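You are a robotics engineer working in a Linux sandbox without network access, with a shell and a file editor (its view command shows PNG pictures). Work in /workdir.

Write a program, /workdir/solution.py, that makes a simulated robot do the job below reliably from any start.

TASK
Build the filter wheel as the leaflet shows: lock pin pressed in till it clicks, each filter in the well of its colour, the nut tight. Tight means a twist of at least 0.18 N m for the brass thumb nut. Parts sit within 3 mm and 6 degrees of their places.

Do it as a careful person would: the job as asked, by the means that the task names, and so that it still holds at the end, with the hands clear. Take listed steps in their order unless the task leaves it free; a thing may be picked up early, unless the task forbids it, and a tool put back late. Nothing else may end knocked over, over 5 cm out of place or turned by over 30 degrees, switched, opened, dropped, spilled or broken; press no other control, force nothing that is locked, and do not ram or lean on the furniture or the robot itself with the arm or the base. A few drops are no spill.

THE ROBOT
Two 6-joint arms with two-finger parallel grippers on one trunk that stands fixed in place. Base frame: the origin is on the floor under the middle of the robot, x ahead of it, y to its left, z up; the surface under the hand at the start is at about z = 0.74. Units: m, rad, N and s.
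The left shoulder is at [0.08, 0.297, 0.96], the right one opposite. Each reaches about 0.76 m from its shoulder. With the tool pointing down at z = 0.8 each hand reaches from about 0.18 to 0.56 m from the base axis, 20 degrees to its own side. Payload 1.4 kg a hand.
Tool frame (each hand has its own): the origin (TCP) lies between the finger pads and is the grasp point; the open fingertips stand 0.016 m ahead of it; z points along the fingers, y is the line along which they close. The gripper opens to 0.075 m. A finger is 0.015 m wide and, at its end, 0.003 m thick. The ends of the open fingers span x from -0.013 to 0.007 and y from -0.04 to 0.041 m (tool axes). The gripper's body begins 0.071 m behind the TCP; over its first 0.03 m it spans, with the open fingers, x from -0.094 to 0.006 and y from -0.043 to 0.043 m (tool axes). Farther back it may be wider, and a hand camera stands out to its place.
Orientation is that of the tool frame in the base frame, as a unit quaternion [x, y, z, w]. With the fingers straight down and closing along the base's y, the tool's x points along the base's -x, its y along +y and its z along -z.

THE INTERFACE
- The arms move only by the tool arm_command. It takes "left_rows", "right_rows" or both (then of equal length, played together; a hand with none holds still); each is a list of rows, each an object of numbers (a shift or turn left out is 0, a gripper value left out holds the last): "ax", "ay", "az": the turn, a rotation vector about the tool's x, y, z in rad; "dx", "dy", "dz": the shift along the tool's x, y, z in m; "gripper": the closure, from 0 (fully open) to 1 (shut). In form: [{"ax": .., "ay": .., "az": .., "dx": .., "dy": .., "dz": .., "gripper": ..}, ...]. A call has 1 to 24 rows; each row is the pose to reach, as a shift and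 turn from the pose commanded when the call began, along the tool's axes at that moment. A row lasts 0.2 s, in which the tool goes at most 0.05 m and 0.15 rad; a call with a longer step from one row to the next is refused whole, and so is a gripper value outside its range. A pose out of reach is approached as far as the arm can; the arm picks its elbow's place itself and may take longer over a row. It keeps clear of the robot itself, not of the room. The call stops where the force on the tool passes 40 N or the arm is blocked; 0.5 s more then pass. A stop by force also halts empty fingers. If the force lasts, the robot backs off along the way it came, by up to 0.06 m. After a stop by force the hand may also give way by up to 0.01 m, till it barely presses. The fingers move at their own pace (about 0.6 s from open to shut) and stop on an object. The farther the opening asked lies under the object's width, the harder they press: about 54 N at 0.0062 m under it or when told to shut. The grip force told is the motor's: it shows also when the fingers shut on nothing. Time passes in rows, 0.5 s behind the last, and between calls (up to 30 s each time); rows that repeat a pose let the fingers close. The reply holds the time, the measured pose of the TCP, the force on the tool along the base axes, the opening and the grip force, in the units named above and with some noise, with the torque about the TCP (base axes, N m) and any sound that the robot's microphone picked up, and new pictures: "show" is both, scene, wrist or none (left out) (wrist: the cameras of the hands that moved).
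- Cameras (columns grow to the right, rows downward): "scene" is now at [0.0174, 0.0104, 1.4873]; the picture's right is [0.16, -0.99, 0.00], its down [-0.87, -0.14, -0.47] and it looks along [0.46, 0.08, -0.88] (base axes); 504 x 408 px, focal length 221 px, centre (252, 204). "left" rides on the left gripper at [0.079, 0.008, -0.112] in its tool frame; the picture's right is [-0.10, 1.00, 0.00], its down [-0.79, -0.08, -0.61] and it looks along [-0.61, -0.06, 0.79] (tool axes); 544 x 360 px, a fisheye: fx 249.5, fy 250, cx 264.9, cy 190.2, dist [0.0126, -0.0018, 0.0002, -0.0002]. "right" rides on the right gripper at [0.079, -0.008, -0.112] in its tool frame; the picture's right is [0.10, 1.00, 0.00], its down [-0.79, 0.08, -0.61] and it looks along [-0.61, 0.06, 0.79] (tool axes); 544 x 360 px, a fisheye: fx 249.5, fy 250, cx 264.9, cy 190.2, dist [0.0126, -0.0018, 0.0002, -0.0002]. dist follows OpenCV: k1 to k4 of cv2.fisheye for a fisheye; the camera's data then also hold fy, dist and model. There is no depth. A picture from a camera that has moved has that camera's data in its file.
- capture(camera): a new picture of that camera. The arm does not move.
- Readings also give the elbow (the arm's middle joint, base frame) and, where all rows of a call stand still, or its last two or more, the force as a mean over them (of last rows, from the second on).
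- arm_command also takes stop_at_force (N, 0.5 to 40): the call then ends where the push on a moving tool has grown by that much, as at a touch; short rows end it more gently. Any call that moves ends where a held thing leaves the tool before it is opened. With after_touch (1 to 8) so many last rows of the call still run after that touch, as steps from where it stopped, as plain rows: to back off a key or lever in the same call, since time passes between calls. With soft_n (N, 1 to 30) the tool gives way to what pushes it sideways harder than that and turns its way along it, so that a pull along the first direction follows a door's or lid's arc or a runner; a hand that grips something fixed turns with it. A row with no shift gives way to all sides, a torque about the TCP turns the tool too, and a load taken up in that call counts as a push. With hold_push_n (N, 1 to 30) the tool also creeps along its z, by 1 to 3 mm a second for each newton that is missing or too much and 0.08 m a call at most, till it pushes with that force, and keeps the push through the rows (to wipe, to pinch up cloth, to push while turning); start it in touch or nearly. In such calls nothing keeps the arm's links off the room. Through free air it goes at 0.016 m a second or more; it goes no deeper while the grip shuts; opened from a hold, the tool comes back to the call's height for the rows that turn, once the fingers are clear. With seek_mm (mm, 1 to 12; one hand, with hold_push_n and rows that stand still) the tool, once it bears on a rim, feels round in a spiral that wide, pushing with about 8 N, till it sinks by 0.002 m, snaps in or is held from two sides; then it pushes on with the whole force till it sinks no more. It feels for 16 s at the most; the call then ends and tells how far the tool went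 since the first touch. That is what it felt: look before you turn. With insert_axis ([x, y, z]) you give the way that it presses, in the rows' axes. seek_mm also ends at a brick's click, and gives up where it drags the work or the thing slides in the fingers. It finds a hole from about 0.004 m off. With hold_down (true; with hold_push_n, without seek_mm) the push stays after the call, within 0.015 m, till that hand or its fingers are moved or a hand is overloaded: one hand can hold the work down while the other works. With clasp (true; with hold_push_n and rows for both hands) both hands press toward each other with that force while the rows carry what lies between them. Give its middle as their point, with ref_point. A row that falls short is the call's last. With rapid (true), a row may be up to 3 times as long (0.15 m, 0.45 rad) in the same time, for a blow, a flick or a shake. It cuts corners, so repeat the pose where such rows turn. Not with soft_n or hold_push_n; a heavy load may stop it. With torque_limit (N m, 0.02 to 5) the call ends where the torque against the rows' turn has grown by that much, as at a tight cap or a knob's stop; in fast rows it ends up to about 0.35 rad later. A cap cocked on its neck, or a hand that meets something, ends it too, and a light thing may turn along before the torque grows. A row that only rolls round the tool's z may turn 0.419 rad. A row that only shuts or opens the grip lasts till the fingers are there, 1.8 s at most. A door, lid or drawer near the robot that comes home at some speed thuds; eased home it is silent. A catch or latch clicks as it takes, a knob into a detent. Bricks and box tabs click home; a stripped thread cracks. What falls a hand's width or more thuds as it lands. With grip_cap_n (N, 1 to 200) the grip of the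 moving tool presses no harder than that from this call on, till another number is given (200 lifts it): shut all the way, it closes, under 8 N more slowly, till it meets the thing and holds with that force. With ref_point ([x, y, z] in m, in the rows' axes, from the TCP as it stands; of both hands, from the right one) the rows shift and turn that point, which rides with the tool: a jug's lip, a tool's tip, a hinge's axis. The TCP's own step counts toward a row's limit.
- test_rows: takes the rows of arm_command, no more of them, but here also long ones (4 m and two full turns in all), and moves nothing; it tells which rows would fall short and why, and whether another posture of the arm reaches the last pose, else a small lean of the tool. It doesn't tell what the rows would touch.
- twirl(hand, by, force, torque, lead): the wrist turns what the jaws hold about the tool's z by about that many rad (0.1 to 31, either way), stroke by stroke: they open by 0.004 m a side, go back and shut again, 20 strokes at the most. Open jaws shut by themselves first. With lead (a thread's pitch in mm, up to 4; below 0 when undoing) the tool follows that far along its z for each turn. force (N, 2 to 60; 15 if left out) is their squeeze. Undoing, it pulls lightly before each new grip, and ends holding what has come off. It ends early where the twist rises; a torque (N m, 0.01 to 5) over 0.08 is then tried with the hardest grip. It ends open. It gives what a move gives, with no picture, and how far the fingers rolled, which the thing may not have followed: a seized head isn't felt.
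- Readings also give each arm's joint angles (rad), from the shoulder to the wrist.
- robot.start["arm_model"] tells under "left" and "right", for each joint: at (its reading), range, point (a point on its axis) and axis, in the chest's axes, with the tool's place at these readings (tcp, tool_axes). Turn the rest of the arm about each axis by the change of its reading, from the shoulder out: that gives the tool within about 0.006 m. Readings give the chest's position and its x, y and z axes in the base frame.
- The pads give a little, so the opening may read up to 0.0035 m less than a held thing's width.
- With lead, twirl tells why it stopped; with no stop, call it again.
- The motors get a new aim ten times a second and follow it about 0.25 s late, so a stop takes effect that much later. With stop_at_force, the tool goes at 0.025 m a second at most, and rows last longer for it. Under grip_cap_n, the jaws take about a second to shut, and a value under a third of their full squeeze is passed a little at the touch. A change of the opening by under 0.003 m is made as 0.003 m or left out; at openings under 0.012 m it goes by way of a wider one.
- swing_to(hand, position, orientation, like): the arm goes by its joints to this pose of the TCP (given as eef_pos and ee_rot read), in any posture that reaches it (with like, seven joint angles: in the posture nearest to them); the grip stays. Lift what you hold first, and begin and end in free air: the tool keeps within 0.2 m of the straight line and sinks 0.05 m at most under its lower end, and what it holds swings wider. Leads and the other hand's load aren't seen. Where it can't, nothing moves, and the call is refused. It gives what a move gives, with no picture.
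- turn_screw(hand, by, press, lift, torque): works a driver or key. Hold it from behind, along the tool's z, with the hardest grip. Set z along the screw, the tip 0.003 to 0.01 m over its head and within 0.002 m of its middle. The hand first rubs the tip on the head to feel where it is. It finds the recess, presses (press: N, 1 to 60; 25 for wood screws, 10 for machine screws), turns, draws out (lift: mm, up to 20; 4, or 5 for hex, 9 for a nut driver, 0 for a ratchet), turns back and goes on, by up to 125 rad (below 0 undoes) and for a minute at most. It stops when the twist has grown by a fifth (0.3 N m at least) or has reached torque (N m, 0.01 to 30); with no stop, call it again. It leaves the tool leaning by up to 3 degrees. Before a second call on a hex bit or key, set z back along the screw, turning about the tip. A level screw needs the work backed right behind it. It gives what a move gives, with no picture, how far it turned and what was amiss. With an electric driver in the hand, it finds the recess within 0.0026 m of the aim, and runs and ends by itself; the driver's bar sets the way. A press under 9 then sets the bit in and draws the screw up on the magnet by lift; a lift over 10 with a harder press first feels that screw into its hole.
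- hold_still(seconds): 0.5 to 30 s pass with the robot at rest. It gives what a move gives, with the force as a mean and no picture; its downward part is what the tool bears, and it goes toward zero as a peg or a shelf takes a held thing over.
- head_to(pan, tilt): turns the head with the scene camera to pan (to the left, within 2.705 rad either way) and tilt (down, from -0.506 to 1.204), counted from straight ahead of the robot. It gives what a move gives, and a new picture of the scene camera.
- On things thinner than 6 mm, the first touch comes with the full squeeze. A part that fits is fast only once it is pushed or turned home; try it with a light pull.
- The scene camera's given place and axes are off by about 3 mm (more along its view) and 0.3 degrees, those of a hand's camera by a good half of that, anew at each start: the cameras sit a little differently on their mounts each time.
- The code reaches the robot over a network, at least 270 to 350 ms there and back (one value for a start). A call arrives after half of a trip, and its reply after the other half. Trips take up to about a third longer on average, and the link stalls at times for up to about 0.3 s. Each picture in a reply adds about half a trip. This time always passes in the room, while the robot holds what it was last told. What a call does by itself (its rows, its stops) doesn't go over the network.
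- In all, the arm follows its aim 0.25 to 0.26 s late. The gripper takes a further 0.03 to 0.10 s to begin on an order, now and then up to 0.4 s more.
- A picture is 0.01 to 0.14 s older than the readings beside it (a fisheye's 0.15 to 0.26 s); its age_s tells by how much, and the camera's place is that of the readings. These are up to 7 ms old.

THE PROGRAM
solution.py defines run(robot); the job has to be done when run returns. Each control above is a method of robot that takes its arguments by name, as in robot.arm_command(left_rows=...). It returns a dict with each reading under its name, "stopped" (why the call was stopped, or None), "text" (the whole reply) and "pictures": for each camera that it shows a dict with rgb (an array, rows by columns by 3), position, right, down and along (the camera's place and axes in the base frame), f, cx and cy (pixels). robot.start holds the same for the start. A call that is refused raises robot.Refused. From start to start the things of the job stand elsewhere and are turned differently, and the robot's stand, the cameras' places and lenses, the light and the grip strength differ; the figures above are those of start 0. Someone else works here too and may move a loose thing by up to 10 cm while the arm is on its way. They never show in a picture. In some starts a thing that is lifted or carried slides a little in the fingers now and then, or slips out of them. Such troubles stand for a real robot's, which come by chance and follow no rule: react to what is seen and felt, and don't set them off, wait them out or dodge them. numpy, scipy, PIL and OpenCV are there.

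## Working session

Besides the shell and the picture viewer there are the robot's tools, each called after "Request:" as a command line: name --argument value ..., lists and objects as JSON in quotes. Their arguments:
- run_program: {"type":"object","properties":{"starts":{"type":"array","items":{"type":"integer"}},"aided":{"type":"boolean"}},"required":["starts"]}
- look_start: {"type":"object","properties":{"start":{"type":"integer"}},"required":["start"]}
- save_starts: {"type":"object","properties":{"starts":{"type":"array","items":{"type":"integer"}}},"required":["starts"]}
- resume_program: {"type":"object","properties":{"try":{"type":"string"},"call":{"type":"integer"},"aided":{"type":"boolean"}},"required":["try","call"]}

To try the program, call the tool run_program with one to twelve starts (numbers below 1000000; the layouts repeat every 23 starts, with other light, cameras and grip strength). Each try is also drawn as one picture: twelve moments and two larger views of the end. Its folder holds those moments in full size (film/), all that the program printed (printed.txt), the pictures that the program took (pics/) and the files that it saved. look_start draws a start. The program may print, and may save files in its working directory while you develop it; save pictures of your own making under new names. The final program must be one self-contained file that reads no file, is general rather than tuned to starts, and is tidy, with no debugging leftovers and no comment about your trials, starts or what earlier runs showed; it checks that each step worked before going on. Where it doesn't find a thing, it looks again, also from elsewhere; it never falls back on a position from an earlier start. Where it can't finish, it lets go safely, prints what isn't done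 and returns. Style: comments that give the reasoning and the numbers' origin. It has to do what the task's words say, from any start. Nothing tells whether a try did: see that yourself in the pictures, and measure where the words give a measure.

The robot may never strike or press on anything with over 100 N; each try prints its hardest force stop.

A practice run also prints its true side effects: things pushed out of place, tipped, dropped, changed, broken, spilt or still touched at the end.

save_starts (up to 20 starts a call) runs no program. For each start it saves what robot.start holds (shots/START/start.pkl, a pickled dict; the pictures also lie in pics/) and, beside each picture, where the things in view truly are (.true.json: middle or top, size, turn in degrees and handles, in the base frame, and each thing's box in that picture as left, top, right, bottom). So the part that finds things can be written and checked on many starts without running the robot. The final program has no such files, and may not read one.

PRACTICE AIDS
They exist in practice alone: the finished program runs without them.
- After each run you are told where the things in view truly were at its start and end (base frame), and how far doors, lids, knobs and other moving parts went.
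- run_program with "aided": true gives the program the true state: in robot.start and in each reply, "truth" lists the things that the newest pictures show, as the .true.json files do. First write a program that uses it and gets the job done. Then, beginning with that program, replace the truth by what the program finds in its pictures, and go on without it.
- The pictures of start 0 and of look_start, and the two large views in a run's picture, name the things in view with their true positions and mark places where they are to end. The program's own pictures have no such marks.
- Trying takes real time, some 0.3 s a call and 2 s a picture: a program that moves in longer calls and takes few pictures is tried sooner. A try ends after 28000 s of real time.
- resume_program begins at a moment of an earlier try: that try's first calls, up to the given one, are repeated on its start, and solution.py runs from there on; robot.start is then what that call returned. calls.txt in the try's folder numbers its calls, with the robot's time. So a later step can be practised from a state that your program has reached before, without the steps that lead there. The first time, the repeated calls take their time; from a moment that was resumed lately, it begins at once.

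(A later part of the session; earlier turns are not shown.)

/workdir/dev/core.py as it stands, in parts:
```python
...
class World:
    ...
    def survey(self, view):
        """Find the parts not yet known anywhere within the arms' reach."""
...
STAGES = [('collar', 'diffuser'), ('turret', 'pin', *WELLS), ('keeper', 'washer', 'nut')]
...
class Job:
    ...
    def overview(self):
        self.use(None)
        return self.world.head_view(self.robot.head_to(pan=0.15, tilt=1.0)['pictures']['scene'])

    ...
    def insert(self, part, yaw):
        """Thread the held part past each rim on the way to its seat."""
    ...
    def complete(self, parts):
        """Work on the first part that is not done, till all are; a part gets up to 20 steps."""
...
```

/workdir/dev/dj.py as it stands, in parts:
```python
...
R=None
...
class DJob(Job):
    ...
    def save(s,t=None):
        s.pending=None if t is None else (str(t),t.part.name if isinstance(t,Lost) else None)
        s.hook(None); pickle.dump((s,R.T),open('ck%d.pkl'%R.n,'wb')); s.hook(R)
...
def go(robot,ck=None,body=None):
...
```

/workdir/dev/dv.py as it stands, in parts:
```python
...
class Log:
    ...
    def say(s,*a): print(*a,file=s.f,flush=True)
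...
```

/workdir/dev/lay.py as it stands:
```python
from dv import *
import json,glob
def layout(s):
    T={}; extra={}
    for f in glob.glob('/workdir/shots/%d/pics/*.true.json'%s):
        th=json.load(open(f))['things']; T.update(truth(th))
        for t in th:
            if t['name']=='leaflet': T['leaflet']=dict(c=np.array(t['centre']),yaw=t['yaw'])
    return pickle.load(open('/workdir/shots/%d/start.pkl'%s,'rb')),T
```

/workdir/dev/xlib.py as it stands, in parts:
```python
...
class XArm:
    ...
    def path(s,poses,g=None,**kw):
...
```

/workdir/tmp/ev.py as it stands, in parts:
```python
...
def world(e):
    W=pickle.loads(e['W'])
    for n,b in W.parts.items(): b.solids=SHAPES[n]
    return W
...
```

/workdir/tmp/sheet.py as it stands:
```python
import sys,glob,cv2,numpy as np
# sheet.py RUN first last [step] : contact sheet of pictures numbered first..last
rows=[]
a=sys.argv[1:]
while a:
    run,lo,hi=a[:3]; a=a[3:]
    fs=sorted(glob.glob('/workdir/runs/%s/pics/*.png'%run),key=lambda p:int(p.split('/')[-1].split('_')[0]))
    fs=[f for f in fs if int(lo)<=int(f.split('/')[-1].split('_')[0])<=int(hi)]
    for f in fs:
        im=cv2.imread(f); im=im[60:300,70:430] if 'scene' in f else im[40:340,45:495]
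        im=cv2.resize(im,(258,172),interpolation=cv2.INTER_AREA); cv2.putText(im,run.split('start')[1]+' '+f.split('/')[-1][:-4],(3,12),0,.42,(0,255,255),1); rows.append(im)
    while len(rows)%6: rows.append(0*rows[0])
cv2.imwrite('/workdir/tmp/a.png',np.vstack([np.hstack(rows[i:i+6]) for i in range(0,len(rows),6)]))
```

Request:
run_program --starts '[92,93,94,95,96,97,98,99,100,101,106,112]' --aided false

```text
start 92: the program ran to its end; ended at 2022 s after 567 calls; force stops 1, the hardest at 40 N; side effects: none; picture: runs/065_start92/film.png
truly, at the start (base frame, m): filter viewer lamp middle [0.46, 0.138, 0.792], turned -90.0 degrees; opal diffuser middle [0.389, 0.555, 0.746], turned -51.0 degrees; brass collar middle [0.34, 0.252, 0.747], turned -180.0 degrees; filter turret middle [0.523, 0.385, 0.757], turned 8.0 degrees; red filter cell middle [0.479, -0.048, 0.748], turned 124.0 degrees; orange filter cell middle [0.39, -0.056, 0.748], turned -25.0 degrees; yellow filter cell middle [0.419, -0.004, 0.748], turned 89.0 degrees; green filter cell middle [0.626, -0.212, 0.748], turned -44.0 degrees; blue filter cell middle [0.333, -0.029, 0.748], turned 163.0 degrees; purple filter cell middle [0.326, 0.14, 0.748], turned 173.0 degrees; keeper ring middle [0.46, -0.148, 0.747], turned 44.0 degrees; thick washer middle [0.304, -0.123, 0.745], turned -109.0 degrees; brass thumb nut middle [0.703, -0.15, 0.747], turned 90.0 degrees; lock pin middle [0.332, 0.202, 0.747], turned -86.0 degrees; pin holder middle [0.375, 0.475, 0.75], turned -90.0 degrees
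truly, at the end (base frame, m): filter viewer lamp middle [0.46, 0.138, 0.792], turned -90.0 degrees; filter turret middle [0.46, 0.13, 0.809], turned -90.0 degrees; red filter cell middle [0.408, 0.141, 0.804], turned 144.0 degrees; orange filter cell middle [0.434, 0.096, 0.804], turned -4.0 degrees; yellow filter cell middle [0.486, 0.095, 0.804], turned 99.0 degrees; green filter cell middle [0.512, 0.14, 0.804], turned 16.0 degrees; blue filter cell middle [0.487, 0.185, 0.804], turned -78.0 degrees; purple filter cell middle [0.434, 0.185, 0.804], turned 172.0 degrees; keeper ring middle [0.46, 0.14, 0.819], turned 72.0 degrees; thick washer middle [0.46, 0.14, 0.832], turned -60.0 degrees; brass thumb nut middle [0.46, 0.14, 0.844], turned 111.0 degrees; pin holder middle [0.375, 0.475, 0.75], turned -90.0 degrees
Setback: the tab has been pushed off the socket
Setback: the pin stays on a rim
The pin has clicked, under a push of 24 N.
Setback: the washer is not where it was
The nut is tight: the wrist reads 0.41 N m.
The filter wheel is built.

start 93: the program ran to its end; ended at 1394 s after 412 calls; force stops 0; side effects: none; picture: runs/065_start93/film.png
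truly, at the start (base frame, m): filter viewer lamp middle [0.438, 0.213, 0.792], turned -95.0 degrees; opal diffuser middle [0.27, 0.183, 0.746], turned -62.0 degrees; brass collar middle [0.309, 0.366, 0.747], turned -36.0 degrees; filter turret middle [0.482, 0.491, 0.757], turned 67.0 degrees; red filter cell middle [0.595, 0.216, 0.748], turned 74.0 degrees; orange filter cell middle [0.551, -0.207, 0.748], turned -45.0 degrees; yellow filter cell middle [0.451, -0.075, 0.748], turned 27.0 degrees; green filter cell middle [0.431, -0.193, 0.748], turned -157.0 degrees; blue filter cell middle [0.285, -0.097, 0.748], turned 112.0 degrees; purple filter cell middle [0.558, 0.019, 0.748], turned -178.0 degrees; keeper ring middle [0.363, 0.015, 0.747], turned -66.0 degrees; thick washer middle [0.264, -0.02, 0.745], turned -53.0 degrees; brass thumb nut middle [0.352, -0.115, 0.747], turned 110.0 degrees; lock pin middle [0.287, 0.434, 0.747], turned 34.0 degrees; pin holder middle [0.325, 0.525, 0.75], turned -90.0 degrees
truly, at the end (base frame, m): filter viewer lamp middle [0.438, 0.213, 0.792], turned -95.0 degrees; filter turret middle [0.437, 0.204, 0.809], turned -95.0 degrees; red filter cell middle [0.386, 0.219, 0.804], turned 74.0 degrees; orange filter cell middle [0.408, 0.172, 0.804], turned -6.0 degrees; yellow filter cell middle [0.46, 0.168, 0.804], turned 47.0 degrees; green filter cell middle [0.49, 0.21, 0.804], turned -117.0 degrees; blue filter cell middle [0.467, 0.257, 0.804], turned -138.0 degrees; purple filter cell middle [0.416, 0.261, 0.804], turned -159.0 degrees; keeper ring middle [0.438, 0.214, 0.819], turned -35.0 degrees; thick washer middle [0.438, 0.215, 0.832], turned -2.0 degrees; brass thumb nut middle [0.438, 0.215,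 0.844], turned 150.0 degrees; pin holder middle [0.325, 0.525, 0.75], turned -90.0 degrees
Setback: the turret is not where it was
The pin has clicked, under a push of 19 N.
The nut is tight: the wrist reads 0.37 N m.
The filter wheel is built.

start 94: the program ran to its end; ended at 1414 s after 406 calls; force stops 0; side effects: none; picture: runs/065_start94/film.png
truly, at the start (base frame, m): filter viewer lamp middle [0.469, 0.117, 0.792], turned 169.0 degrees; opal diffuser middle [0.354, 0.337, 0.746], turned 56.0 degrees; brass collar middle [0.464, 0.552, 0.747], turned -87.0 degrees; filter turret middle [0.53, 0.427, 0.757], turned 15.0 degrees; red filter cell middle [0.415, -0.052, 0.748], turned -152.0 degrees; orange filter cell middle [0.476, -0.035, 0.748], turned -92.0 degrees; yellow filter cell middle [0.568, -0.081, 0.748], turned -156.0 degrees; green filter cell middle [0.387, -0.133, 0.748], turned 177.0 degrees; blue filter cell middle [0.461, -0.112, 0.748], turned 121.0 degrees; purple filter cell middle [0.676, -0.091, 0.748], turned -174.0 degrees; keeper ring middle [0.521, -0.343, 0.747], turned 155.0 degrees; thick washer middle [0.353, -0.21, 0.745], turned 20.0 degrees; brass thumb nut middle [0.48, -0.251, 0.747], turned 30.0 degrees; lock pin middle [0.339, 0.266, 0.747], turned -160.0 degrees; pin holder middle [0.375, 0.475, 0.75], turned -90.0 degrees
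truly, at the end (base frame, m): filter viewer lamp middle [0.469, 0.117, 0.792], turned 169.0 degrees; filter turret middle [0.46, 0.118, 0.809], turned 169.0 degrees; red filter cell middle [0.48, 0.168, 0.804], turned -133.0 degrees; orange filter cell middle [0.431, 0.15, 0.804], turned -72.0 degrees; yellow filter cell middle [0.421, 0.099, 0.804], turned -125.0 degrees; green filter cell middle [0.46, 0.066, 0.804], turned -163.0 degrees; blue filter cell middle [0.51, 0.083, 0.804], turned 141.0 degrees; purple filter cell middle [0.52, 0.133, 0.804], turned -162.0 degrees; keeper ring middle [0.47, 0.117, 0.819], turned -144.0 degrees; thick washer middle [0.471, 0.116, 0.832], turned 59.0 degrees; brass thumb nut middle [0.471, 0.116, 0.844], turned 54.0 degrees; lock pin middle [0.384, 0.133, 0.798], turned -150.0 degrees; pin holder middle [0.375, 0.475, 0.75], turned -90.0 degrees
Setback: that is the washer, not the diffuser
The pin has clicked, under a push of 29 N.
The nut is tight: the wrist reads 0.41 N m.
The filter wheel is built.

start 95: the program ran to its end; ended at 1802 s after 510 calls; force stops 0; side effects: none; picture: runs/065_start95/film.png
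truly, at the start (base frame, m): filter viewer lamp middle [0.529, 0.069, 0.792], turned -84.0 degrees; opal diffuser middle [0.463, 0.498, 0.746], turned -121.0 degrees; brass collar middle [0.421, 0.294, 0.747], turned 22.0 degrees; filter turret middle [0.581, 0.322, 0.757], turned 103.0 degrees; red filter cell middle [0.41, -0.203, 0.748], turned -71.0 degrees; orange filter cell middle [0.567, -0.267, 0.748], turned 70.0 degrees; yellow filter cell middle [0.396, -0.015, 0.748], turned 12.0 degrees; green filter cell middle [0.467, -0.371, 0.748], turned -11.0 degrees; blue filter cell middle [0.682, -0.007, 0.748], turned 61.0 degrees; purple filter cell middle [0.533, -0.177, 0.748], turned 178.0 degrees; keeper ring middle [0.448, -0.105, 0.747], turned -89.0 degrees; thick washer middle [0.757, -0.159, 0.745], turned -62.0 degrees; brass thumb nut middle [0.675, -0.098, 0.747], turned -96.0 degrees; lock pin middle [0.384, 0.157, 0.747], turned -121.0 degrees; pin holder middle [0.425, 0.425, 0.75], turned -90.0 degrees
truly, at the end (base frame, m): filter viewer lamp middle [0.529, 0.069, 0.792], turned -84.0 degrees; filter turret middle [0.53, 0.061, 0.809], turned -84.0 degrees; red filter cell middle [0.478, 0.066, 0.804], turned -51.0 degrees; orange filter cell middle [0.508, 0.024, 0.804], turned 109.0 degrees; yellow filter cell middle [0.56, 0.029, 0.804], turned 23.0 degrees; green filter cell middle [0.581, 0.077, 0.804], turned 28.0 degrees; blue filter cell middle [0.55, 0.119, 0.804], turned 90.0 degrees; purple filter cell middle [0.499, 0.113, 0.804], turned -151.0 degrees; keeper ring middle [0.529, 0.071, 0.819], turned -69.0 degrees; thick washer middle [0.529, 0.072, 0.832], turned -35.0 degrees; brass thumb nut middle [0.529, 0.071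, 0.844], turned -91.0 degrees; lock pin middle [0.538, -0.016, 0.798], turned 141.0 degrees; pin holder middle [0.425, 0.425, 0.75], turned -90.0 degrees
Setback: that is the nut, not the collar
The pin has clicked, under a push of 29 N.
The nut is tight: the wrist reads 0.39 N m.
The filter wheel is built.

start 96: the program ran to its end; ended at 1752 s after 536 calls; force stops 0; side effects: none; picture: runs/065_start96/film.png
truly, at the start (base frame, m): filter viewer lamp middle [0.532, 0.04, 0.792], turned -91.0 degrees; opal diffuser middle [0.377, 0.229, 0.746], turned -50.0 degrees; brass collar middle [0.358, 0.317, 0.747], turned -96.0 degrees; filter turret middle [0.563, 0.279, 0.757], turned 19.0 degrees; red filter cell middle [0.506, -0.192, 0.748], turned 148.0 degrees; orange filter cell middle [0.476, -0.13, 0.748], turned -72.0 degrees; yellow filter cell middle [0.659, -0.214, 0.748], turned -167.0 degrees; green filter cell middle [0.582, -0.399, 0.748], turned 143.0 degrees; blue filter cell middle [0.394, 0.048, 0.748], turned 108.0 degrees; purple filter cell middle [0.603, -0.098, 0.748], turned 89.0 degrees; keeper ring middle [0.382, -0.146, 0.747], turned 127.0 degrees; brass thumb nut middle [0.579, -0.254, 0.747], turned -66.0 degrees; lock pin middle [0.403, 0.447, 0.747], turned 4.0 degrees; pin holder middle [0.425, 0.375, 0.75], turned -90.0 degrees
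truly, at the end (base frame, m): filter viewer lamp middle [0.532, 0.04, 0.792], turned -91.0 degrees; filter turret middle [0.532, 0.031, 0.809], turned -91.0 degrees; red filter cell middle [0.48, 0.043, 0.804], turned 178.0 degrees; orange filter cell middle [0.506, -0.003, 0.804], turned -66.0 degrees; yellow filter cell middle [0.558, -0.004, 0.804], turned -147.0 degrees; green filter cell middle [0.584, 0.041, 0.804], turned 174.0 degrees; blue filter cell middle [0.558, 0.086, 0.804], turned 129.0 degrees; purple filter cell middle [0.507, 0.087, 0.804], turned 109.0 degrees; keeper ring middle [0.532, 0.042, 0.819], turned 147.0 degrees; thick washer middle [0.532, 0.041, 0.832], turned 138.0 degrees; brass thumb nut middle [0.532, 0.042, 0.844], turned -35.0 degrees; pin holder middle [0.425, 0.375, 0.75], turned -90.0 degrees
Setback: that is the washer, not the diffuser
Setback: the turret has slipped from the fingers
The pin has clicked, under a push of 19 N.
The nut is tight: the wrist reads 0.37 N m.
The filter wheel is built.

start 97: the program ran to its end; ended at 1696 s after 478 calls; force stops 1, the hardest at 40 N; side effects: none; picture: runs/065_start97/film.png
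truly, at the start (base frame, m): filter viewer lamp middle [0.443, 0.115, 0.792], turned -178.0 degrees; opal diffuser middle [0.339, 0.282, 0.746], turned -82.0 degrees; brass collar middle [0.407, 0.318, 0.747], turned -17.0 degrees; filter turret middle [0.531, 0.324, 0.757], turned -3.0 degrees; red filter cell middle [0.388, -0.031, 0.748], turned -87.0 degrees; orange filter cell middle [0.587, 0.045, 0.748], turned 63.0 degrees; yellow filter cell middle [0.4, -0.092, 0.748], turned 171.0 degrees; green filter cell middle [0.372, -0.366, 0.748], turned 54.0 degrees; blue filter cell middle [0.596, -0.108, 0.748], turned 32.0 degrees; purple filter cell middle [0.449, -0.034, 0.748], turned 108.0 degrees; keeper ring middle [0.505, -0.322, 0.747], turned -157.0 degrees; thick washer middle [0.626, -0.237, 0.745], turned 112.0 degrees; brass thumb nut middle [0.44, -0.215, 0.747], turned -27.0 degrees; lock pin middle [0.364, 0.481, 0.747], turned 163.0 degrees; pin holder middle [0.375, 0.425, 0.75], turned -90.0 degrees
truly, at the end (base frame, m): filter viewer lamp middle [0.443, 0.115, 0.792], turned -178.0 degrees; filter turret middle [0.434, 0.115, 0.809], turned -177.0 degrees; red filter cell middle [0.442, 0.168, 0.804], turned -117.0 degrees; orange filter cell middle [0.398, 0.139, 0.804], turned 24.0 degrees; yellow filter cell middle [0.4, 0.088, 0.804], turned -168.0 degrees; green filter cell middle [0.447, 0.064, 0.804], turned 114.0 degrees; blue filter cell middle [0.491, 0.092, 0.804], turned 52.0 degrees; purple filter cell middle [0.488, 0.144, 0.804], turned 128.0 degrees; keeper ring middle [0.445, 0.116, 0.819], turned -107.0 degrees; thick washer middle [0.444, 0.116, 0.832], turned 152.0 degrees; brass thumb nut middle [0.445, 0.115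, 0.844], turned 1.0 degrees; lock pin middle [0.357, 0.112, 0.798], turned -129.0 degrees; pin holder middle [0.375, 0.425, 0.75], turned -90.0 degrees
Setback: that is the washer, not the diffuser
The pin has clicked, under a push of 34 N.
Setback: the blue stays on a rim
The nut is tight: the wrist reads 0.48 N m.
The filter wheel is built.

start 98: the program ran to its end; ended at 1511 s after 461 calls; force stops 0; side effects: none; picture: runs/065_start98/film.png
truly, at the start (base frame, m): filter viewer lamp middle [0.522, 0.1, 0.792], turned -95.0 degrees; opal diffuser middle [0.379, -0.007, 0.746], turned -31.0 degrees; brass collar middle [0.495, 0.544, 0.747], turned -48.0 degrees; filter turret middle [0.595, 0.323, 0.757], turned -6.0 degrees; red filter cell middle [0.523, -0.219, 0.748], turned -164.0 degrees; orange filter cell middle [0.409, -0.19, 0.748], turned 179.0 degrees; yellow filter cell middle [0.54, -0.126, 0.748], turned 150.0 degrees; green filter cell middle [0.515, -0.071, 0.748], turned 175.0 degrees; blue filter cell middle [0.558, -0.303, 0.748], turned -69.0 degrees; purple filter cell middle [0.401, -0.247, 0.748], turned -41.0 degrees; keeper ring middle [0.37, -0.099, 0.747], turned 72.0 degrees; thick washer middle [0.665, -0.203, 0.745], turned -104.0 degrees; brass thumb nut middle [0.596, -0.148, 0.747], turned 160.0 degrees; lock pin middle [0.408, 0.324, 0.747], turned 136.0 degrees; pin holder middle [0.425, 0.425, 0.75], turned -90.0 degrees
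truly, at the end (base frame, m): filter viewer lamp middle [0.522, 0.1, 0.792], turned -95.0 degrees; filter turret middle [0.521, 0.092, 0.809], turned -95.0 degrees; red filter cell middle [0.471, 0.107, 0.804], turned -124.0 degrees; orange filter cell middle [0.493, 0.059, 0.804], turned -160.0 degrees; yellow filter cell middle [0.545, 0.055, 0.804], turned 170.0 degrees; green filter cell middle [0.574, 0.098, 0.804], turned 174.0 degrees; blue filter cell middle [0.552, 0.145, 0.804], turned -20.0 degrees; purple filter cell middle [0.5, 0.149, 0.804], turned -1.0 degrees; keeper ring middle [0.522, 0.102, 0.819], turned 102.0 degrees; thick washer middle [0.522, 0.103, 0.832], turned -73.0 degrees; brass thumb nut middle [0.522, 0.102, 0.844], turned 171.0 degrees; pin holder middle [0.425, 0.425, 0.75], turned -90.0 degrees
Setback: that is the washer, not the diffuser
The pin has clicked, under a push of 19 N.
The nut is tight: the wrist reads 0.41 N m.
The filter wheel is built.

start 99: the program ran to its end; ended at 1485 s after 453 calls; force stops 0; side effects: none; picture: runs/065_start99/film.png
truly, at the start (base frame, m): filter viewer lamp middle [0.4, 0.24, 0.792], turned 179.0 degrees; opal diffuser middle [0.487, 0.378, 0.746], turned -113.0 degrees; brass collar middle [0.352, 0.368, 0.747], turned -18.0 degrees; filter turret middle [0.544, 0.54, 0.757], turned -171.0 degrees; red filter cell middle [0.432, 0.098, 0.748], turned 48.0 degrees; orange filter cell middle [0.594, 0.138, 0.748], turned 59.0 degrees; yellow filter cell middle [0.478, -0.132, 0.748], turned -26.0 degrees; green filter cell middle [0.377, -0.109, 0.748], turned 111.0 degrees; blue filter cell middle [0.496, 0.104, 0.748], turned 180.0 degrees;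 purple filter cell middle [0.55, 0.226, 0.748], turned 83.0 degrees; keeper ring middle [0.385, -0.012, 0.747], turned -110.0 degrees; thick washer middle [0.48, -0.031, 0.745], turned -83.0 degrees; brass thumb nut middle [0.53, -0.186, 0.747], turned -107.0 degrees; lock pin middle [0.299, 0.403, 0.747], turned -120.0 degrees; pin holder middle [0.375, 0.525, 0.75], turned -90.0 degrees
truly, at the end (base frame, m): filter viewer lamp middle [0.4, 0.24, 0.792], turned 179.0 degrees; filter turret middle [0.392, 0.24, 0.809], turned 179.0 degrees; red filter cell middle [0.404, 0.292, 0.804], turned 78.0 degrees; orange filter cell middle [0.357, 0.267, 0.804], turned 9.0 degrees; yellow filter cell middle [0.356, 0.215, 0.804], turned 14.0 degrees; green filter cell middle [0.401, 0.188, 0.804], turned 141.0 degrees; blue filter cell middle [0.446, 0.213, 0.804], turned -70.0 degrees; purple filter cell middle [0.447, 0.265, 0.804], turned -177.0 degrees; keeper ring middle [0.402, 0.24, 0.819], turned -130.0 degrees; thick washer middle [0.401, 0.24, 0.832], turned -53.0 degrees; brass thumb nut middle [0.402, 0.24, 0.844], turned -72.0 degrees; lock pin middle [0.314, 0.242, 0.798], turned -109.0 degrees; pin holder middle [0.375, 0.525, 0.75], turned -90.0 degrees
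The pin has clicked, under a push of 19 N.
Setback: the nut has slipped from the fingers
The nut is tight: the wrist reads 0.46 N m.
The filter wheel is built.

start 100: the program ran to its end; ended at 1554 s after 450 calls; force stops 0; side effects: none; picture: runs/065_start100/film.png
truly, at the start (base frame, m): filter viewer lamp middle [0.46, 0.138, 0.792], turned -90.0 degrees; opal diffuser middle [0.341, 0.343, 0.746], turned -18.0 degrees; brass collar middle [0.47, 0.597, 0.747], turned -165.0 degrees; filter turret middle [0.535, 0.382, 0.757], turned 169.0 degrees; red filter cell middle [0.407, -0.032, 0.748], turned -29.0 degrees; orange filter cell middle [0.546, -0.15, 0.748], turned 140.0 degrees; yellow filter cell middle [0.346, -0.004, 0.748], turned 49.0 degrees; green filter cell middle [0.416, -0.29, 0.748], turned 85.0 degrees; blue filter cell middle [0.595, 0.138, 0.748], turned 5.0 degrees; purple filter cell middle [0.509, -0.089, 0.748], turned -120.0 degrees; keeper ring middle [0.392, -0.212, 0.747], turned 168.0 degrees; thick washer middle [0.617, 0.047, 0.745], turned -62.0 degrees; brass thumb nut middle [0.602, -0.012, 0.747], turned -30.0 degrees; lock pin middle [0.363, 0.427, 0.747], turned -130.0 degrees; pin holder middle [0.365, 0.467, 0.75], turned -61.0 degrees
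truly, at the end (base frame, m): filter viewer lamp middle [0.46, 0.138, 0.792], turned -90.0 degrees; filter turret middle [0.46, 0.13, 0.809], turned -90.0 degrees; red filter cell middle [0.408, 0.14, 0.804], turned 101.0 degrees; orange filter cell middle [0.434, 0.095, 0.804], turned 169.0 degrees; yellow filter cell middle [0.485, 0.095, 0.804], turned -21.0 degrees; green filter cell middle [0.512, 0.14, 0.804], turned -155.0 degrees; blue filter cell middle [0.487, 0.184, 0.804], turned 34.0 degrees; purple filter cell middle [0.434, 0.185, 0.804], turned -110.0 degrees; keeper ring middle [0.46, 0.139, 0.819], turned -152.0 degrees; thick washer middle [0.46, 0.14, 0.832], turned -43.0 degrees; brass thumb nut middle [0.46, 0.14, 0.844], turned -23.0 degrees; pin holder middle [0.364, 0.47, 0.75], turned -61.0 degrees
Setback: that is the nut, not the collar
The pin has clicked, under a push of 24 N.
The nut is tight: the wrist reads 0.43 N m.
The filter wheel is built.

start 101: the program ran to its end; ended at 1425 s after 426 calls; force stops 0; side effects: none; picture: runs/065_start101/film.png
truly, at the start (base frame, m): filter viewer lamp middle [0.417, 0.133, 0.792], turned 153.0 degrees; opal diffuser middle [0.296, 0.386, 0.746], turned 54.0 degrees; brass collar middle [0.402, 0.557, 0.747], turned -92.0 degrees; filter turret middle [0.49, 0.398, 0.757], turned 8.0 degrees; red filter cell middle [0.383, -0.209, 0.748], turned -104.0 degrees; orange filter cell middle [0.399, -0.303, 0.748], turned 140.0 degrees; yellow filter cell middle [0.41, -0.081, 0.748], turned 1.0 degrees; green filter cell middle [0.325, -0.332, 0.748], turned 49.0 degrees; blue filter cell middle [0.534, -0.172, 0.748], turned -180.0 degrees; purple filter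 cell middle [0.542, -0.092, 0.748], turned 65.0 degrees; keeper ring middle [0.325, -0.05, 0.747], turned -90.0 degrees; thick washer middle [0.474, -0.131, 0.745], turned 90.0 degrees; brass thumb nut middle [0.483, -0.047, 0.747], turned 74.0 degrees; lock pin middle [0.297, 0.584, 0.747], turned -158.0 degrees; pin holder middle [0.325, 0.475, 0.75], turned -90.0 degrees
truly, at the end (base frame, m): filter viewer lamp middle [0.417, 0.133, 0.792], turned 153.0 degrees; filter turret middle [0.41, 0.137, 0.809], turned 153.0 degrees; red filter cell middle [0.443, 0.179, 0.804], turned -64.0 degrees; orange filter cell middle [0.391, 0.176, 0.804], turned -120.0 degrees; yellow filter cell middle [0.367, 0.13, 0.804], turned 21.0 degrees; green filter cell middle [0.395, 0.086, 0.804], turned -141.0 degrees; blue filter cell middle [0.447, 0.088, 0.804], turned -159.0 degrees; purple filter cell middle [0.471, 0.135, 0.804], turned 85.0 degrees; keeper ring middle [0.419, 0.132, 0.819], turned -60.0 degrees; thick washer middle [0.419, 0.131, 0.832], turned 119.0 degrees; brass thumb nut middle [0.419, 0.132, 0.844], turned 70.0 degrees; lock pin middle [0.341, 0.173, 0.798], turned 79.0 degrees; pin holder middle [0.325, 0.475, 0.75], turned -90.0 degrees
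Setback: the diffuser is not where it was
Setback: the hand falls short of its goal
The pin has clicked, under a push of 19 N.
The nut is tight: the wrist reads 0.43 N m.
The filter wheel is built.

start 106: the program ran to its end; ended at 1813 s after 423 calls; force stops 0; side effects: none; picture: runs/065_start106/film.png
truly, at the start (base frame, m): filter viewer lamp middle [0.51, -0.012, 0.792], turned -90.0 degrees; opal diffuser middle [0.438, 0.138, 0.746], turned 25.0 degrees; brass collar middle [0.52, 0.453, 0.747], turned 11.0 degrees; filter turret middle [0.582, 0.254, 0.757], turned 69.0 degrees; red filter cell middle [0.581, -0.202, 0.748], turned 17.0 degrees; orange filter cell middle [0.638, -0.063, 0.748], turned 95.0 degrees; yellow filter cell middle [0.522, -0.241, 0.748], turned 42.0 degrees; green filter cell middle [0.607, -0.34, 0.748], turned -158.0 degrees; blue filter cell middle [0.671, -0.001, 0.748], turned -174.0 degrees; purple filter cell middle [0.38, -0.087, 0.748], turned -174.0 degrees; keeper ring middle [0.416, -0.232, 0.747], turned -94.0 degrees; thick washer middle [0.382, -0.324, 0.745], turned 46.0 degrees; brass thumb nut middle [0.548, -0.316, 0.747], turned 57.0 degrees; lock pin middle [0.446, 0.434, 0.747], turned -130.0 degrees; pin holder middle [0.425, 0.325, 0.75], turned -90.0 degrees
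truly, at the end (base frame, m): filter viewer lamp middle [0.51, -0.012, 0.792], turned -90.0 degrees; filter turret middle [0.51, -0.021, 0.809], turned -90.0 degrees; red filter cell middle [0.581, -0.202, 0.748], turned 17.0 degrees; orange filter cell middle [0.638, -0.063, 0.748], turned 95.0 degrees; yellow filter cell middle [0.522, -0.241, 0.748], turned 42.0 degrees; green filter cell middle [0.607, -0.34, 0.748], turned -158.0 degrees; blue filter cell middle [0.67, 0.002, 0.748], turned -174.0 degrees; purple filter cell middle [0.484, 0.035, 0.804], turned -154.0 degrees; keeper ring middle [0.416, -0.232, 0.747], turned -94.0 degrees; thick washer middle [0.382, -0.324, 0.745], turned 46.0 degrees; brass thumb nut middle [0.548, -0.316, 0.747], turned 57.0 degrees; lock pin middle [0.51, -0.098, 0.798], turned 106.0 degrees; pin holder middle [0.425, 0.325, 0.75], turned -90.0 degrees
Setback: that is the washer, not the diffuser
Setback: the pin is not where it was
The pin has clicked, under a push of 24 N.
Stopped: it takes too many steps. Not done: blue, green, yellow, orange, red, keeper, washer, nut

start 112: the program ran to its end; ended at 1350 s after 396 calls; force stops 0; side effects: none; picture: runs/065_start112/film.png
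truly, at the start (base frame, m): filter viewer lamp middle [0.483, 0.118, 0.792], turned -89.0 degrees; opal diffuser middle [0.387, 0.366, 0.746], turned -90.0 degrees; brass collar middle [0.423, 0.312, 0.747], turned -40.0 degrees; filter turret middle [0.549, 0.417, 0.757], turned 81.0 degrees; red filter cell middle [0.549, -0.097, 0.748], turned -12.0 degrees; orange filter cell middle [0.615, 0.148, 0.748], turned -70.0 degrees; yellow filter cell middle [0.484, -0.214, 0.748], turned -150.0 degrees; green filter cell middle [0.55, -0.165, 0.748], turned -154.0 degrees; blue filter cell middle [0.426, -0.293, 0.748], turned -115.0 degrees; purple filter cell middle [0.458, -0.106, 0.748], turned 104.0 degrees; keeper ring middle [0.377, -0.055, 0.747], turned 101.0 degrees; thick washer middle [0.388, -0.203, 0.745], turned -132.0 degrees; brass thumb nut middle [0.339, 0.044, 0.747], turned 57.0 degrees; lock pin middle [0.554, 0.265, 0.747], turned -26.0 degrees; pin holder middle [0.375, 0.475, 0.75], turned -90.0 degrees
truly, at the end (base frame, m): filter viewer lamp middle [0.483, 0.118, 0.792], turned -89.0 degrees; filter turret middle [0.483, 0.11, 0.809], turned -88.0 degrees; red filter cell middle [0.431, 0.119, 0.804], turned 18.0 degrees; orange filter cell middle [0.458, 0.074, 0.804], turned -59.0 degrees; yellow filter cell middle [0.51, 0.076, 0.804], turned -120.0 degrees; green filter cell middle [0.535, 0.122, 0.804], turned -153.0 degrees; blue filter cell middle [0.507, 0.166, 0.804], turned -115.0 degrees; purple filter cell middle [0.455, 0.164, 0.804], turned 134.0 degrees; keeper ring middle [0.483, 0.12, 0.819], turned 131.0 degrees; thick washer middle [0.483, 0.12, 0.832], turned -93.0 degrees; brass thumb nut middle [0.483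, 0.12, 0.844], turned 78.0 degrees; pin holder middle [0.375, 0.475, 0.75], turned -90.0 degrees
Setback: that is the washer, not the diffuser
The pin has clicked, under a push of 24 N.
The nut is tight: the wrist reads 0.42 N m.
The filter wheel is built.
```

```bash
cd /workdir; cat tmp/last.py; python tmp/last.py 065; ls runs/065_start106 | head; wc -l runs/065_start106/calls.txt; sed -n 150,260p runs/065_start106/calls.txt | cut -c1-170
```

```text
import sys,glob,cv2,numpy as np,re
ims=[]
for d in sorted(glob.glob('/workdir/runs/%s_start*'%sys.argv[1]),key=lambda d:int(d.split('start')[-1])):
    f=sorted([p for p in glob.glob(d+'/pics/*.png') if 'scene' not in p],key=lambda p:int(p.split('/')[-1].split('_')[0]))[-1]
    im=cv2.imread(f)[75:285,150:390]; im=cv2.resize(im,None,fx=1.6,fy=1.6,interpolation=cv2.INTER_CUBIC)
    cv2.putText(im,d.split('_')[-1]+' '+f.split('/')[-1],(4,14),0,.5,(0,255,255),1); ims.append(im)
while len(ims)%4: ims.append(0*ims[0])
cv2.imwrite('/workdir/tmp/a.png',np.vstack([np.hstack(ims[i:i+4]) for i in range(0,len(ims),4)]))
calls.txt
film
film.png
pics
printed.txt
solution.py
423 runs/065_start106/calls.txt
150 506.5 s arm_command
151 509.2 s arm_command
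152 511.2 s arm_command
153 517.1 s arm_command
154 522.7 s arm_command
155 529.9 s arm_command
156 535.7 s arm_command
157 543.1 s arm_command
158 545.2 s arm_command
159 547.1 s arm_command
160 549.6 s arm_command
161 553.8 s arm_command
162 559.5 s arm_command
163 564.2 s arm_command
164 566.3 s arm_command
165 569.2 s arm_command
166 573.8 s arm_command
167 576.0 s arm_command
168 577.5 s arm_command
169 583.4 s arm_command
170 589.4 s arm_command
171 595.2 s arm_command
172 597.4 s arm_command
173 599.2 s arm_command
174 601.6 s arm_command
175 606.5 s arm_command
176 612.2 s arm_command
177 615.6 s arm_command
178 621.4 s arm_command
179 623.5 s arm_command
180 626.0 s arm_command
181 629.1 s arm_command
182 633.6 s arm_command
183 635.9 s arm_command
184 637.3 s arm_command
185 640.1 s arm_command
186 642.8 s arm_command
187 646.0 s arm_command
188 648.1 s arm_command
189 652.5 s arm_command
190 656.9 s arm_command
191 661.3 s arm_command
192 667.1 s arm_command
193 669.2 s arm_command
194 671.3 s arm_command
195 673.7 s arm_command
196 702.5 s arm_command
197 708.0 s arm_command
198 710.5 s arm_command
199 712.8 s arm_command
200 715.2 s arm_command
201 720.9 s arm_command
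202 721.9 s arm_command
203 723.8 s arm_command
204 726.5 s arm_command
205 728.9 s arm_command
206 757.0 s arm_command
207 762.7 s arm_command
208 765.9 s arm_command
209 768.4 s arm_command
210 770.9 s arm_command
211 773.3 s arm_command
212 779.0 s arm_command
213 780.3 s arm_command
214 782.4 s arm_command
215 785.0 s arm_command
216 787.4 s arm_command
217 812.9 s arm_command
218 816.6 s arm_command
219 818.9 s arm_command
220 821.5 s arm_command
221 824.0 s arm_command
222 829.6 s arm_command
223 830.8 s arm_command
224 833.0 s arm_command
225 835.7 s arm_command
226 838.3 s arm_command
227 862.4 s arm_command
228 868.1 s arm_command
229 870.1 s arm_command
230 872.6 s arm_command
231 874.9 s arm_command
232 877.3 s arm_command
233 883.0 s arm_command
234 884.3 s arm_command
235 886.2 s arm_command
236 888.9 s arm_command
237 891.3 s arm_command
238 916.3 s arm_command
239 922.0 s arm_command
240 925.2 s arm_command
241 927.6 s arm_command
242 930.3 s arm_command
243 932.7 s arm_command
244 938.3 s arm_command
245 939.5 s arm_command
246 941.8 s arm_command
247 944.5 s arm_command
248 947.0 s arm_command
249 972.7 s arm_command
250 976.4 s arm_command
251 978.6 s arm_command
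252 981.3 s arm_command
253 983.8 s arm_command
254 989.5 s arm_command
255 990.7 s arm_command
256 993.1 s arm_command
257 995.8 s arm_command
258 998.2 s arm_command
259 1026.3 s arm_command
260 1032.0 s arm_command
```

View /workdir/runs/065_start106/film.png

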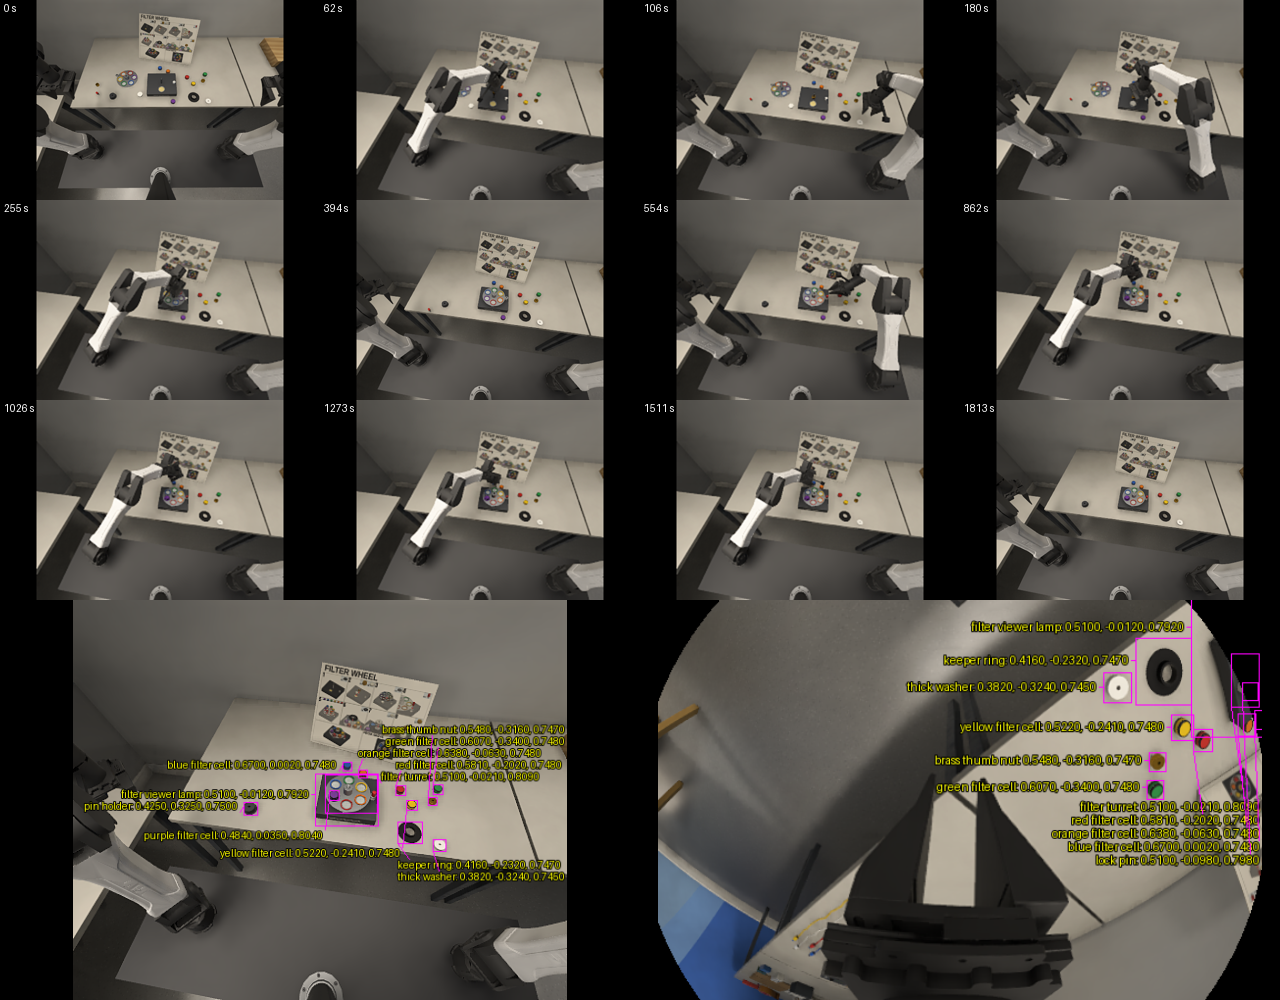

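```bash
cd /workdir; cat tmp/map.py | head -50; ls runs/065_start106/pics | awk -F_ '$1>=197 && $1<=220' | grep png; python tmp/sheet.py 065_start106 197 220
```

```text
import sys; sys.path.insert(0,'/workdir/tmp')
from reach1 import *
def draw(job,extra=()):
    S=1100; im=np.full((700,1000,3),235,np.uint8); P=lambda p:(int(600-p[1]*S),int(700-(p[0]-.25)*S))
    for b,p,R in job.world.scene():
        if b.name=='floor': continue
        for s in b.solids:
            col=tuple(int(255*min(c,1)**.45) for c in s.colour[::-1])
            if isinstance(s,Tube): cv2.circle(im,P(p+R@s.middle),int(s.radius*S),col,-1)
            elif b.name=='lamp': cv2.fillPoly(im,[np.array([P(p+R@np.array(c)*MM) for c in((-100,-88,0),(104,-88,0),(104,88,0),(-100,88,0))])],col)
        if b.name=='leaflet': cv2.line(im,P(p+R@[0,.212,0]),P(p+R@[0,-.212,0]),(0,0,0),3)
    for pts,col in extra:
        for q in pts: cv2.circle(im,P(q),1,col,-1)
    return im
if __name__=='__main__':
    job,T=setup(14,'blue'); print({k:(v['c'],v['yaw']) for k,v in T.items() if k in('lamp','blue','leaflet')}); cv2.imwrite('/workdir/tmp/a.png',draw(job))
198_right.png
203_right.png
204_right.png
205_right.png
207_right.png
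208_right.png
210_right.png
211_right.png
214_right.png
```

View /workdir/tmp/a.png

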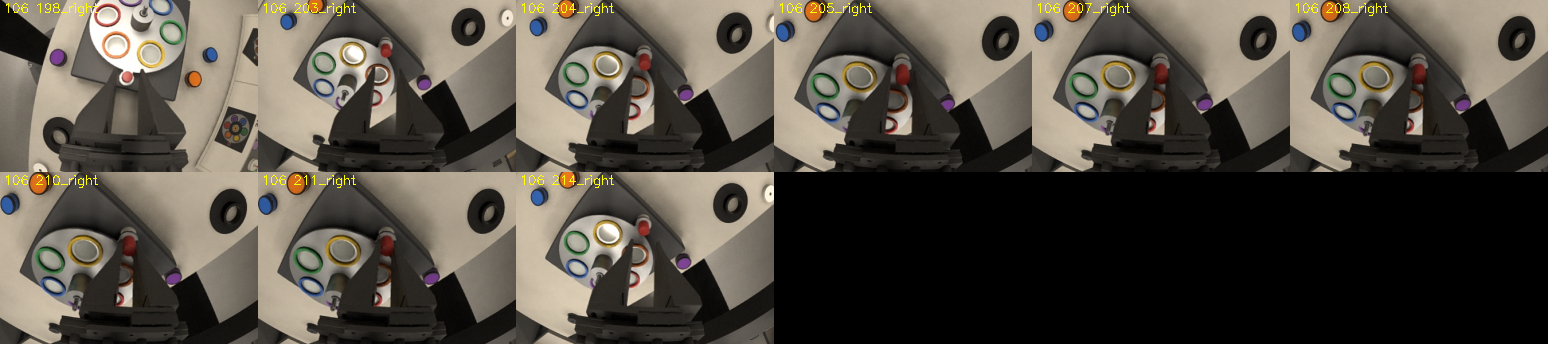

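```bash
cd /workdir; ls runs/065_start106/pics | grep png | tr '\n' ' ' | cut -c1-3000 | tail -c 1500; python tmp/sheet.py 065_start106 250 285; cat tmp/reach1.py
```

```text
81_right.png 184_right.png 185_right.png 189_right.png 190_right.png 191_right.png 193_right.png 194_right.png 195_right.png 198_right.png 203_right.png 204_right.png 205_right.png 207_right.png 208_right.png 210_right.png 211_right.png 214_right.png 221_left.png 222_left.png 223_left.png 225_left.png 226_left.png 229_left.png 231_left.png 232_left.png 233_left.png 234_left.png 237_left.png 241_left.png 242_left.png 245_left.png 248_left.png 253_left.png 254_left.png 257_left.png 260_left.png 264_left.png 265_left.png 268_left.png 271_left.png 276_left.png 277_left.png 280_left.png 283_left.png 288_left.png 289_left.png 292_left.png 295_left.png 299_left.png 300_left.png 303_left.png 306_left.png 311_left.png 312_left.png 315_left.png 318_left.png 323_left.png 324_left.png 327_left.png 330_left.png 335_left.png 336_left.png 339_left.png 342_left.png 346_left.png 347_left.png 351_left.png 354_left.png 357_left.png 358_left.png 361_left.png 365_left.png 369_left.png 370_left.png 373_left.png 376_left.png 381_left.png 382_left.png 385_left.png 388_left.png 391_left.png 392_left.png 396_left.png 399_left.png 403_left.png 404_left.png 407_left.png 410_left.png 413_left.png 414_left.png 418_left.png 421_left.png 424_left.png 425_left.png 428_left.png 431_left.png 435_left.png 436_left.png 439_left.png 442_left.png 446_left.png 447_left.png 450_left.png 453_left.png 458_left.png 459_left.png 462_left.png 465_left.png 469_left.png 470_left.png 473_left.png 476_left.png 479_left.png 
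import sys; sys.path.insert(0,'/workdir/dev')
from lay import *
def setup(s,upto):
    start,T=layout(s); job=Job(type('R',(),dict(start=start))); W=job.world
    lay_truth(W,T)
    if 'leaflet' in T:
        y=wrap((T['leaflet']['yaw']+90)*DEG); W.lay(W.parts['leaflet'],T['leaflet']['c']*[1,1,0]-polar(.076,y),y)
    W.lay(W.parts['floor'],np.array([.25,0,0]),0)
    for n in SEATS:
        if n==upto: break
        p=W.parts[n]; p.R=job.lamp.pose()[1]; job.fix(p)
    return job,T
if __name__=='__main__':
  for upto in ('collar','blue'):
    job,T=setup(14,upto); b=job.parts['blue']; print(upto,job.parts['leaflet'].known,job.parts['leaflet'].pose()[0],b.pose()[0])
    P=Planner(job.arms,b); rest=rests('blue',b.point(waist('blue')),EZ)[0]
    for arm in job.arms:
        for lean in LEANS[LEANS>.6]:
            hold=hold_for('blue',lean,rest); row=[]
            for d in range(-30,31,5):
                yaw=heading(rest.middle-arm.chain.shoulder)+d*DEG; p,R=tool_pose(hold,rest.middle,EZ,yaw)
                m=arm.hand.joints_for(p,R)[1]; c=job.world.clearance(p,R,P.spheres,b)
                row.append('%4.0f/%3.0f%s'%(m*100,c*1e3,'*' if m>.02 and c>0 else ' '))
            print(arm.side[0],'%2.0f'%(lean/DEG),*row)
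```

View /workdir/tmp/a.png

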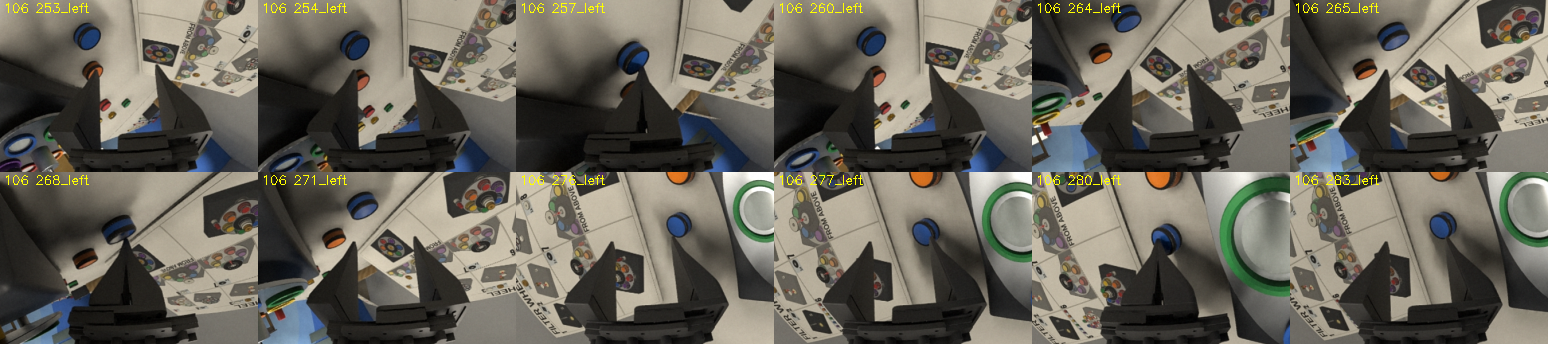

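```bash
cd /workdir; cat > solution.py <<'EOF'
import sys; sys.path.insert(0,'/workdir/dev')
from dj import *
def body(job,R):
    job.world.survey(job.overview()); job.complete([job.parts[n] for n in STAGES[0]])
    job.complete([job.parts[n] for n in ('turret','pin','purple')]); job.save(); R.say('SAVED',R.n)
def run(robot): go(robot,body=body)
EOF
```

```text
(no output)
```

Request:
run_program --starts '[106]' --aided true

```text
start 106: the program ran to its end; ended at 636 s after 183 calls; force stops 0; side effects: none; picture: runs/066_start106/film.png
truly, at the start (base frame, m): filter viewer lamp middle [0.51, -0.012, 0.792], turned -90.0 degrees; opal diffuser middle [0.438, 0.138, 0.746], turned 25.0 degrees; brass collar middle [0.52, 0.453, 0.747], turned 11.0 degrees; filter turret middle [0.582, 0.254, 0.757], turned 69.0 degrees; red filter cell middle [0.581, -0.202, 0.748], turned 17.0 degrees; orange filter cell middle [0.638, -0.063, 0.748], turned 95.0 degrees; yellow filter cell middle [0.522, -0.241, 0.748], turned 42.0 degrees; green filter cell middle [0.607, -0.34, 0.748], turned -158.0 degrees; blue filter cell middle [0.671, -0.001, 0.748], turned -174.0 degrees; purple filter cell middle [0.38, -0.087, 0.748], turned -174.0 degrees; keeper ring middle [0.416, -0.232, 0.747], turned -94.0 degrees; thick washer middle [0.382, -0.324, 0.745], turned 46.0 degrees; brass thumb nut middle [0.548, -0.316, 0.747], turned 57.0 degrees; lock pin middle [0.446, 0.434, 0.747], turned -130.0 degrees; pin holder middle [0.425, 0.325, 0.75], turned -90.0 degrees
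truly, at the end (base frame, m): filter viewer lamp middle [0.51, -0.012, 0.792], turned -90.0 degrees; filter turret middle [0.51, -0.021, 0.809], turned -90.0 degrees; red filter cell middle [0.581, -0.202, 0.748], turned 17.0 degrees; orange filter cell middle [0.638, -0.063, 0.748], turned 95.0 degrees; yellow filter cell middle [0.522, -0.241, 0.748], turned 42.0 degrees; green filter cell middle [0.607, -0.34, 0.748], turned -158.0 degrees; blue filter cell middle [0.671, -0.001, 0.748], turned -174.0 degrees; purple filter cell middle [0.484, 0.035, 0.804], turned -154.0 degrees; keeper ring middle [0.416, -0.232, 0.747], turned -94.0 degrees; thick washer middle [0.382, -0.324, 0.745], turned 46.0 degrees; brass thumb nut middle [0.548, -0.316, 0.747], turned 57.0 degrees; lock pin middle [0.51, -0.098, 0.798], turned -67.0 degrees; pin holder middle [0.425, 0.325, 0.75], turned -90.0 degrees; leaflet middle [0.84, -0.054, 0.873], turned -102.0 degrees
ok 5
```

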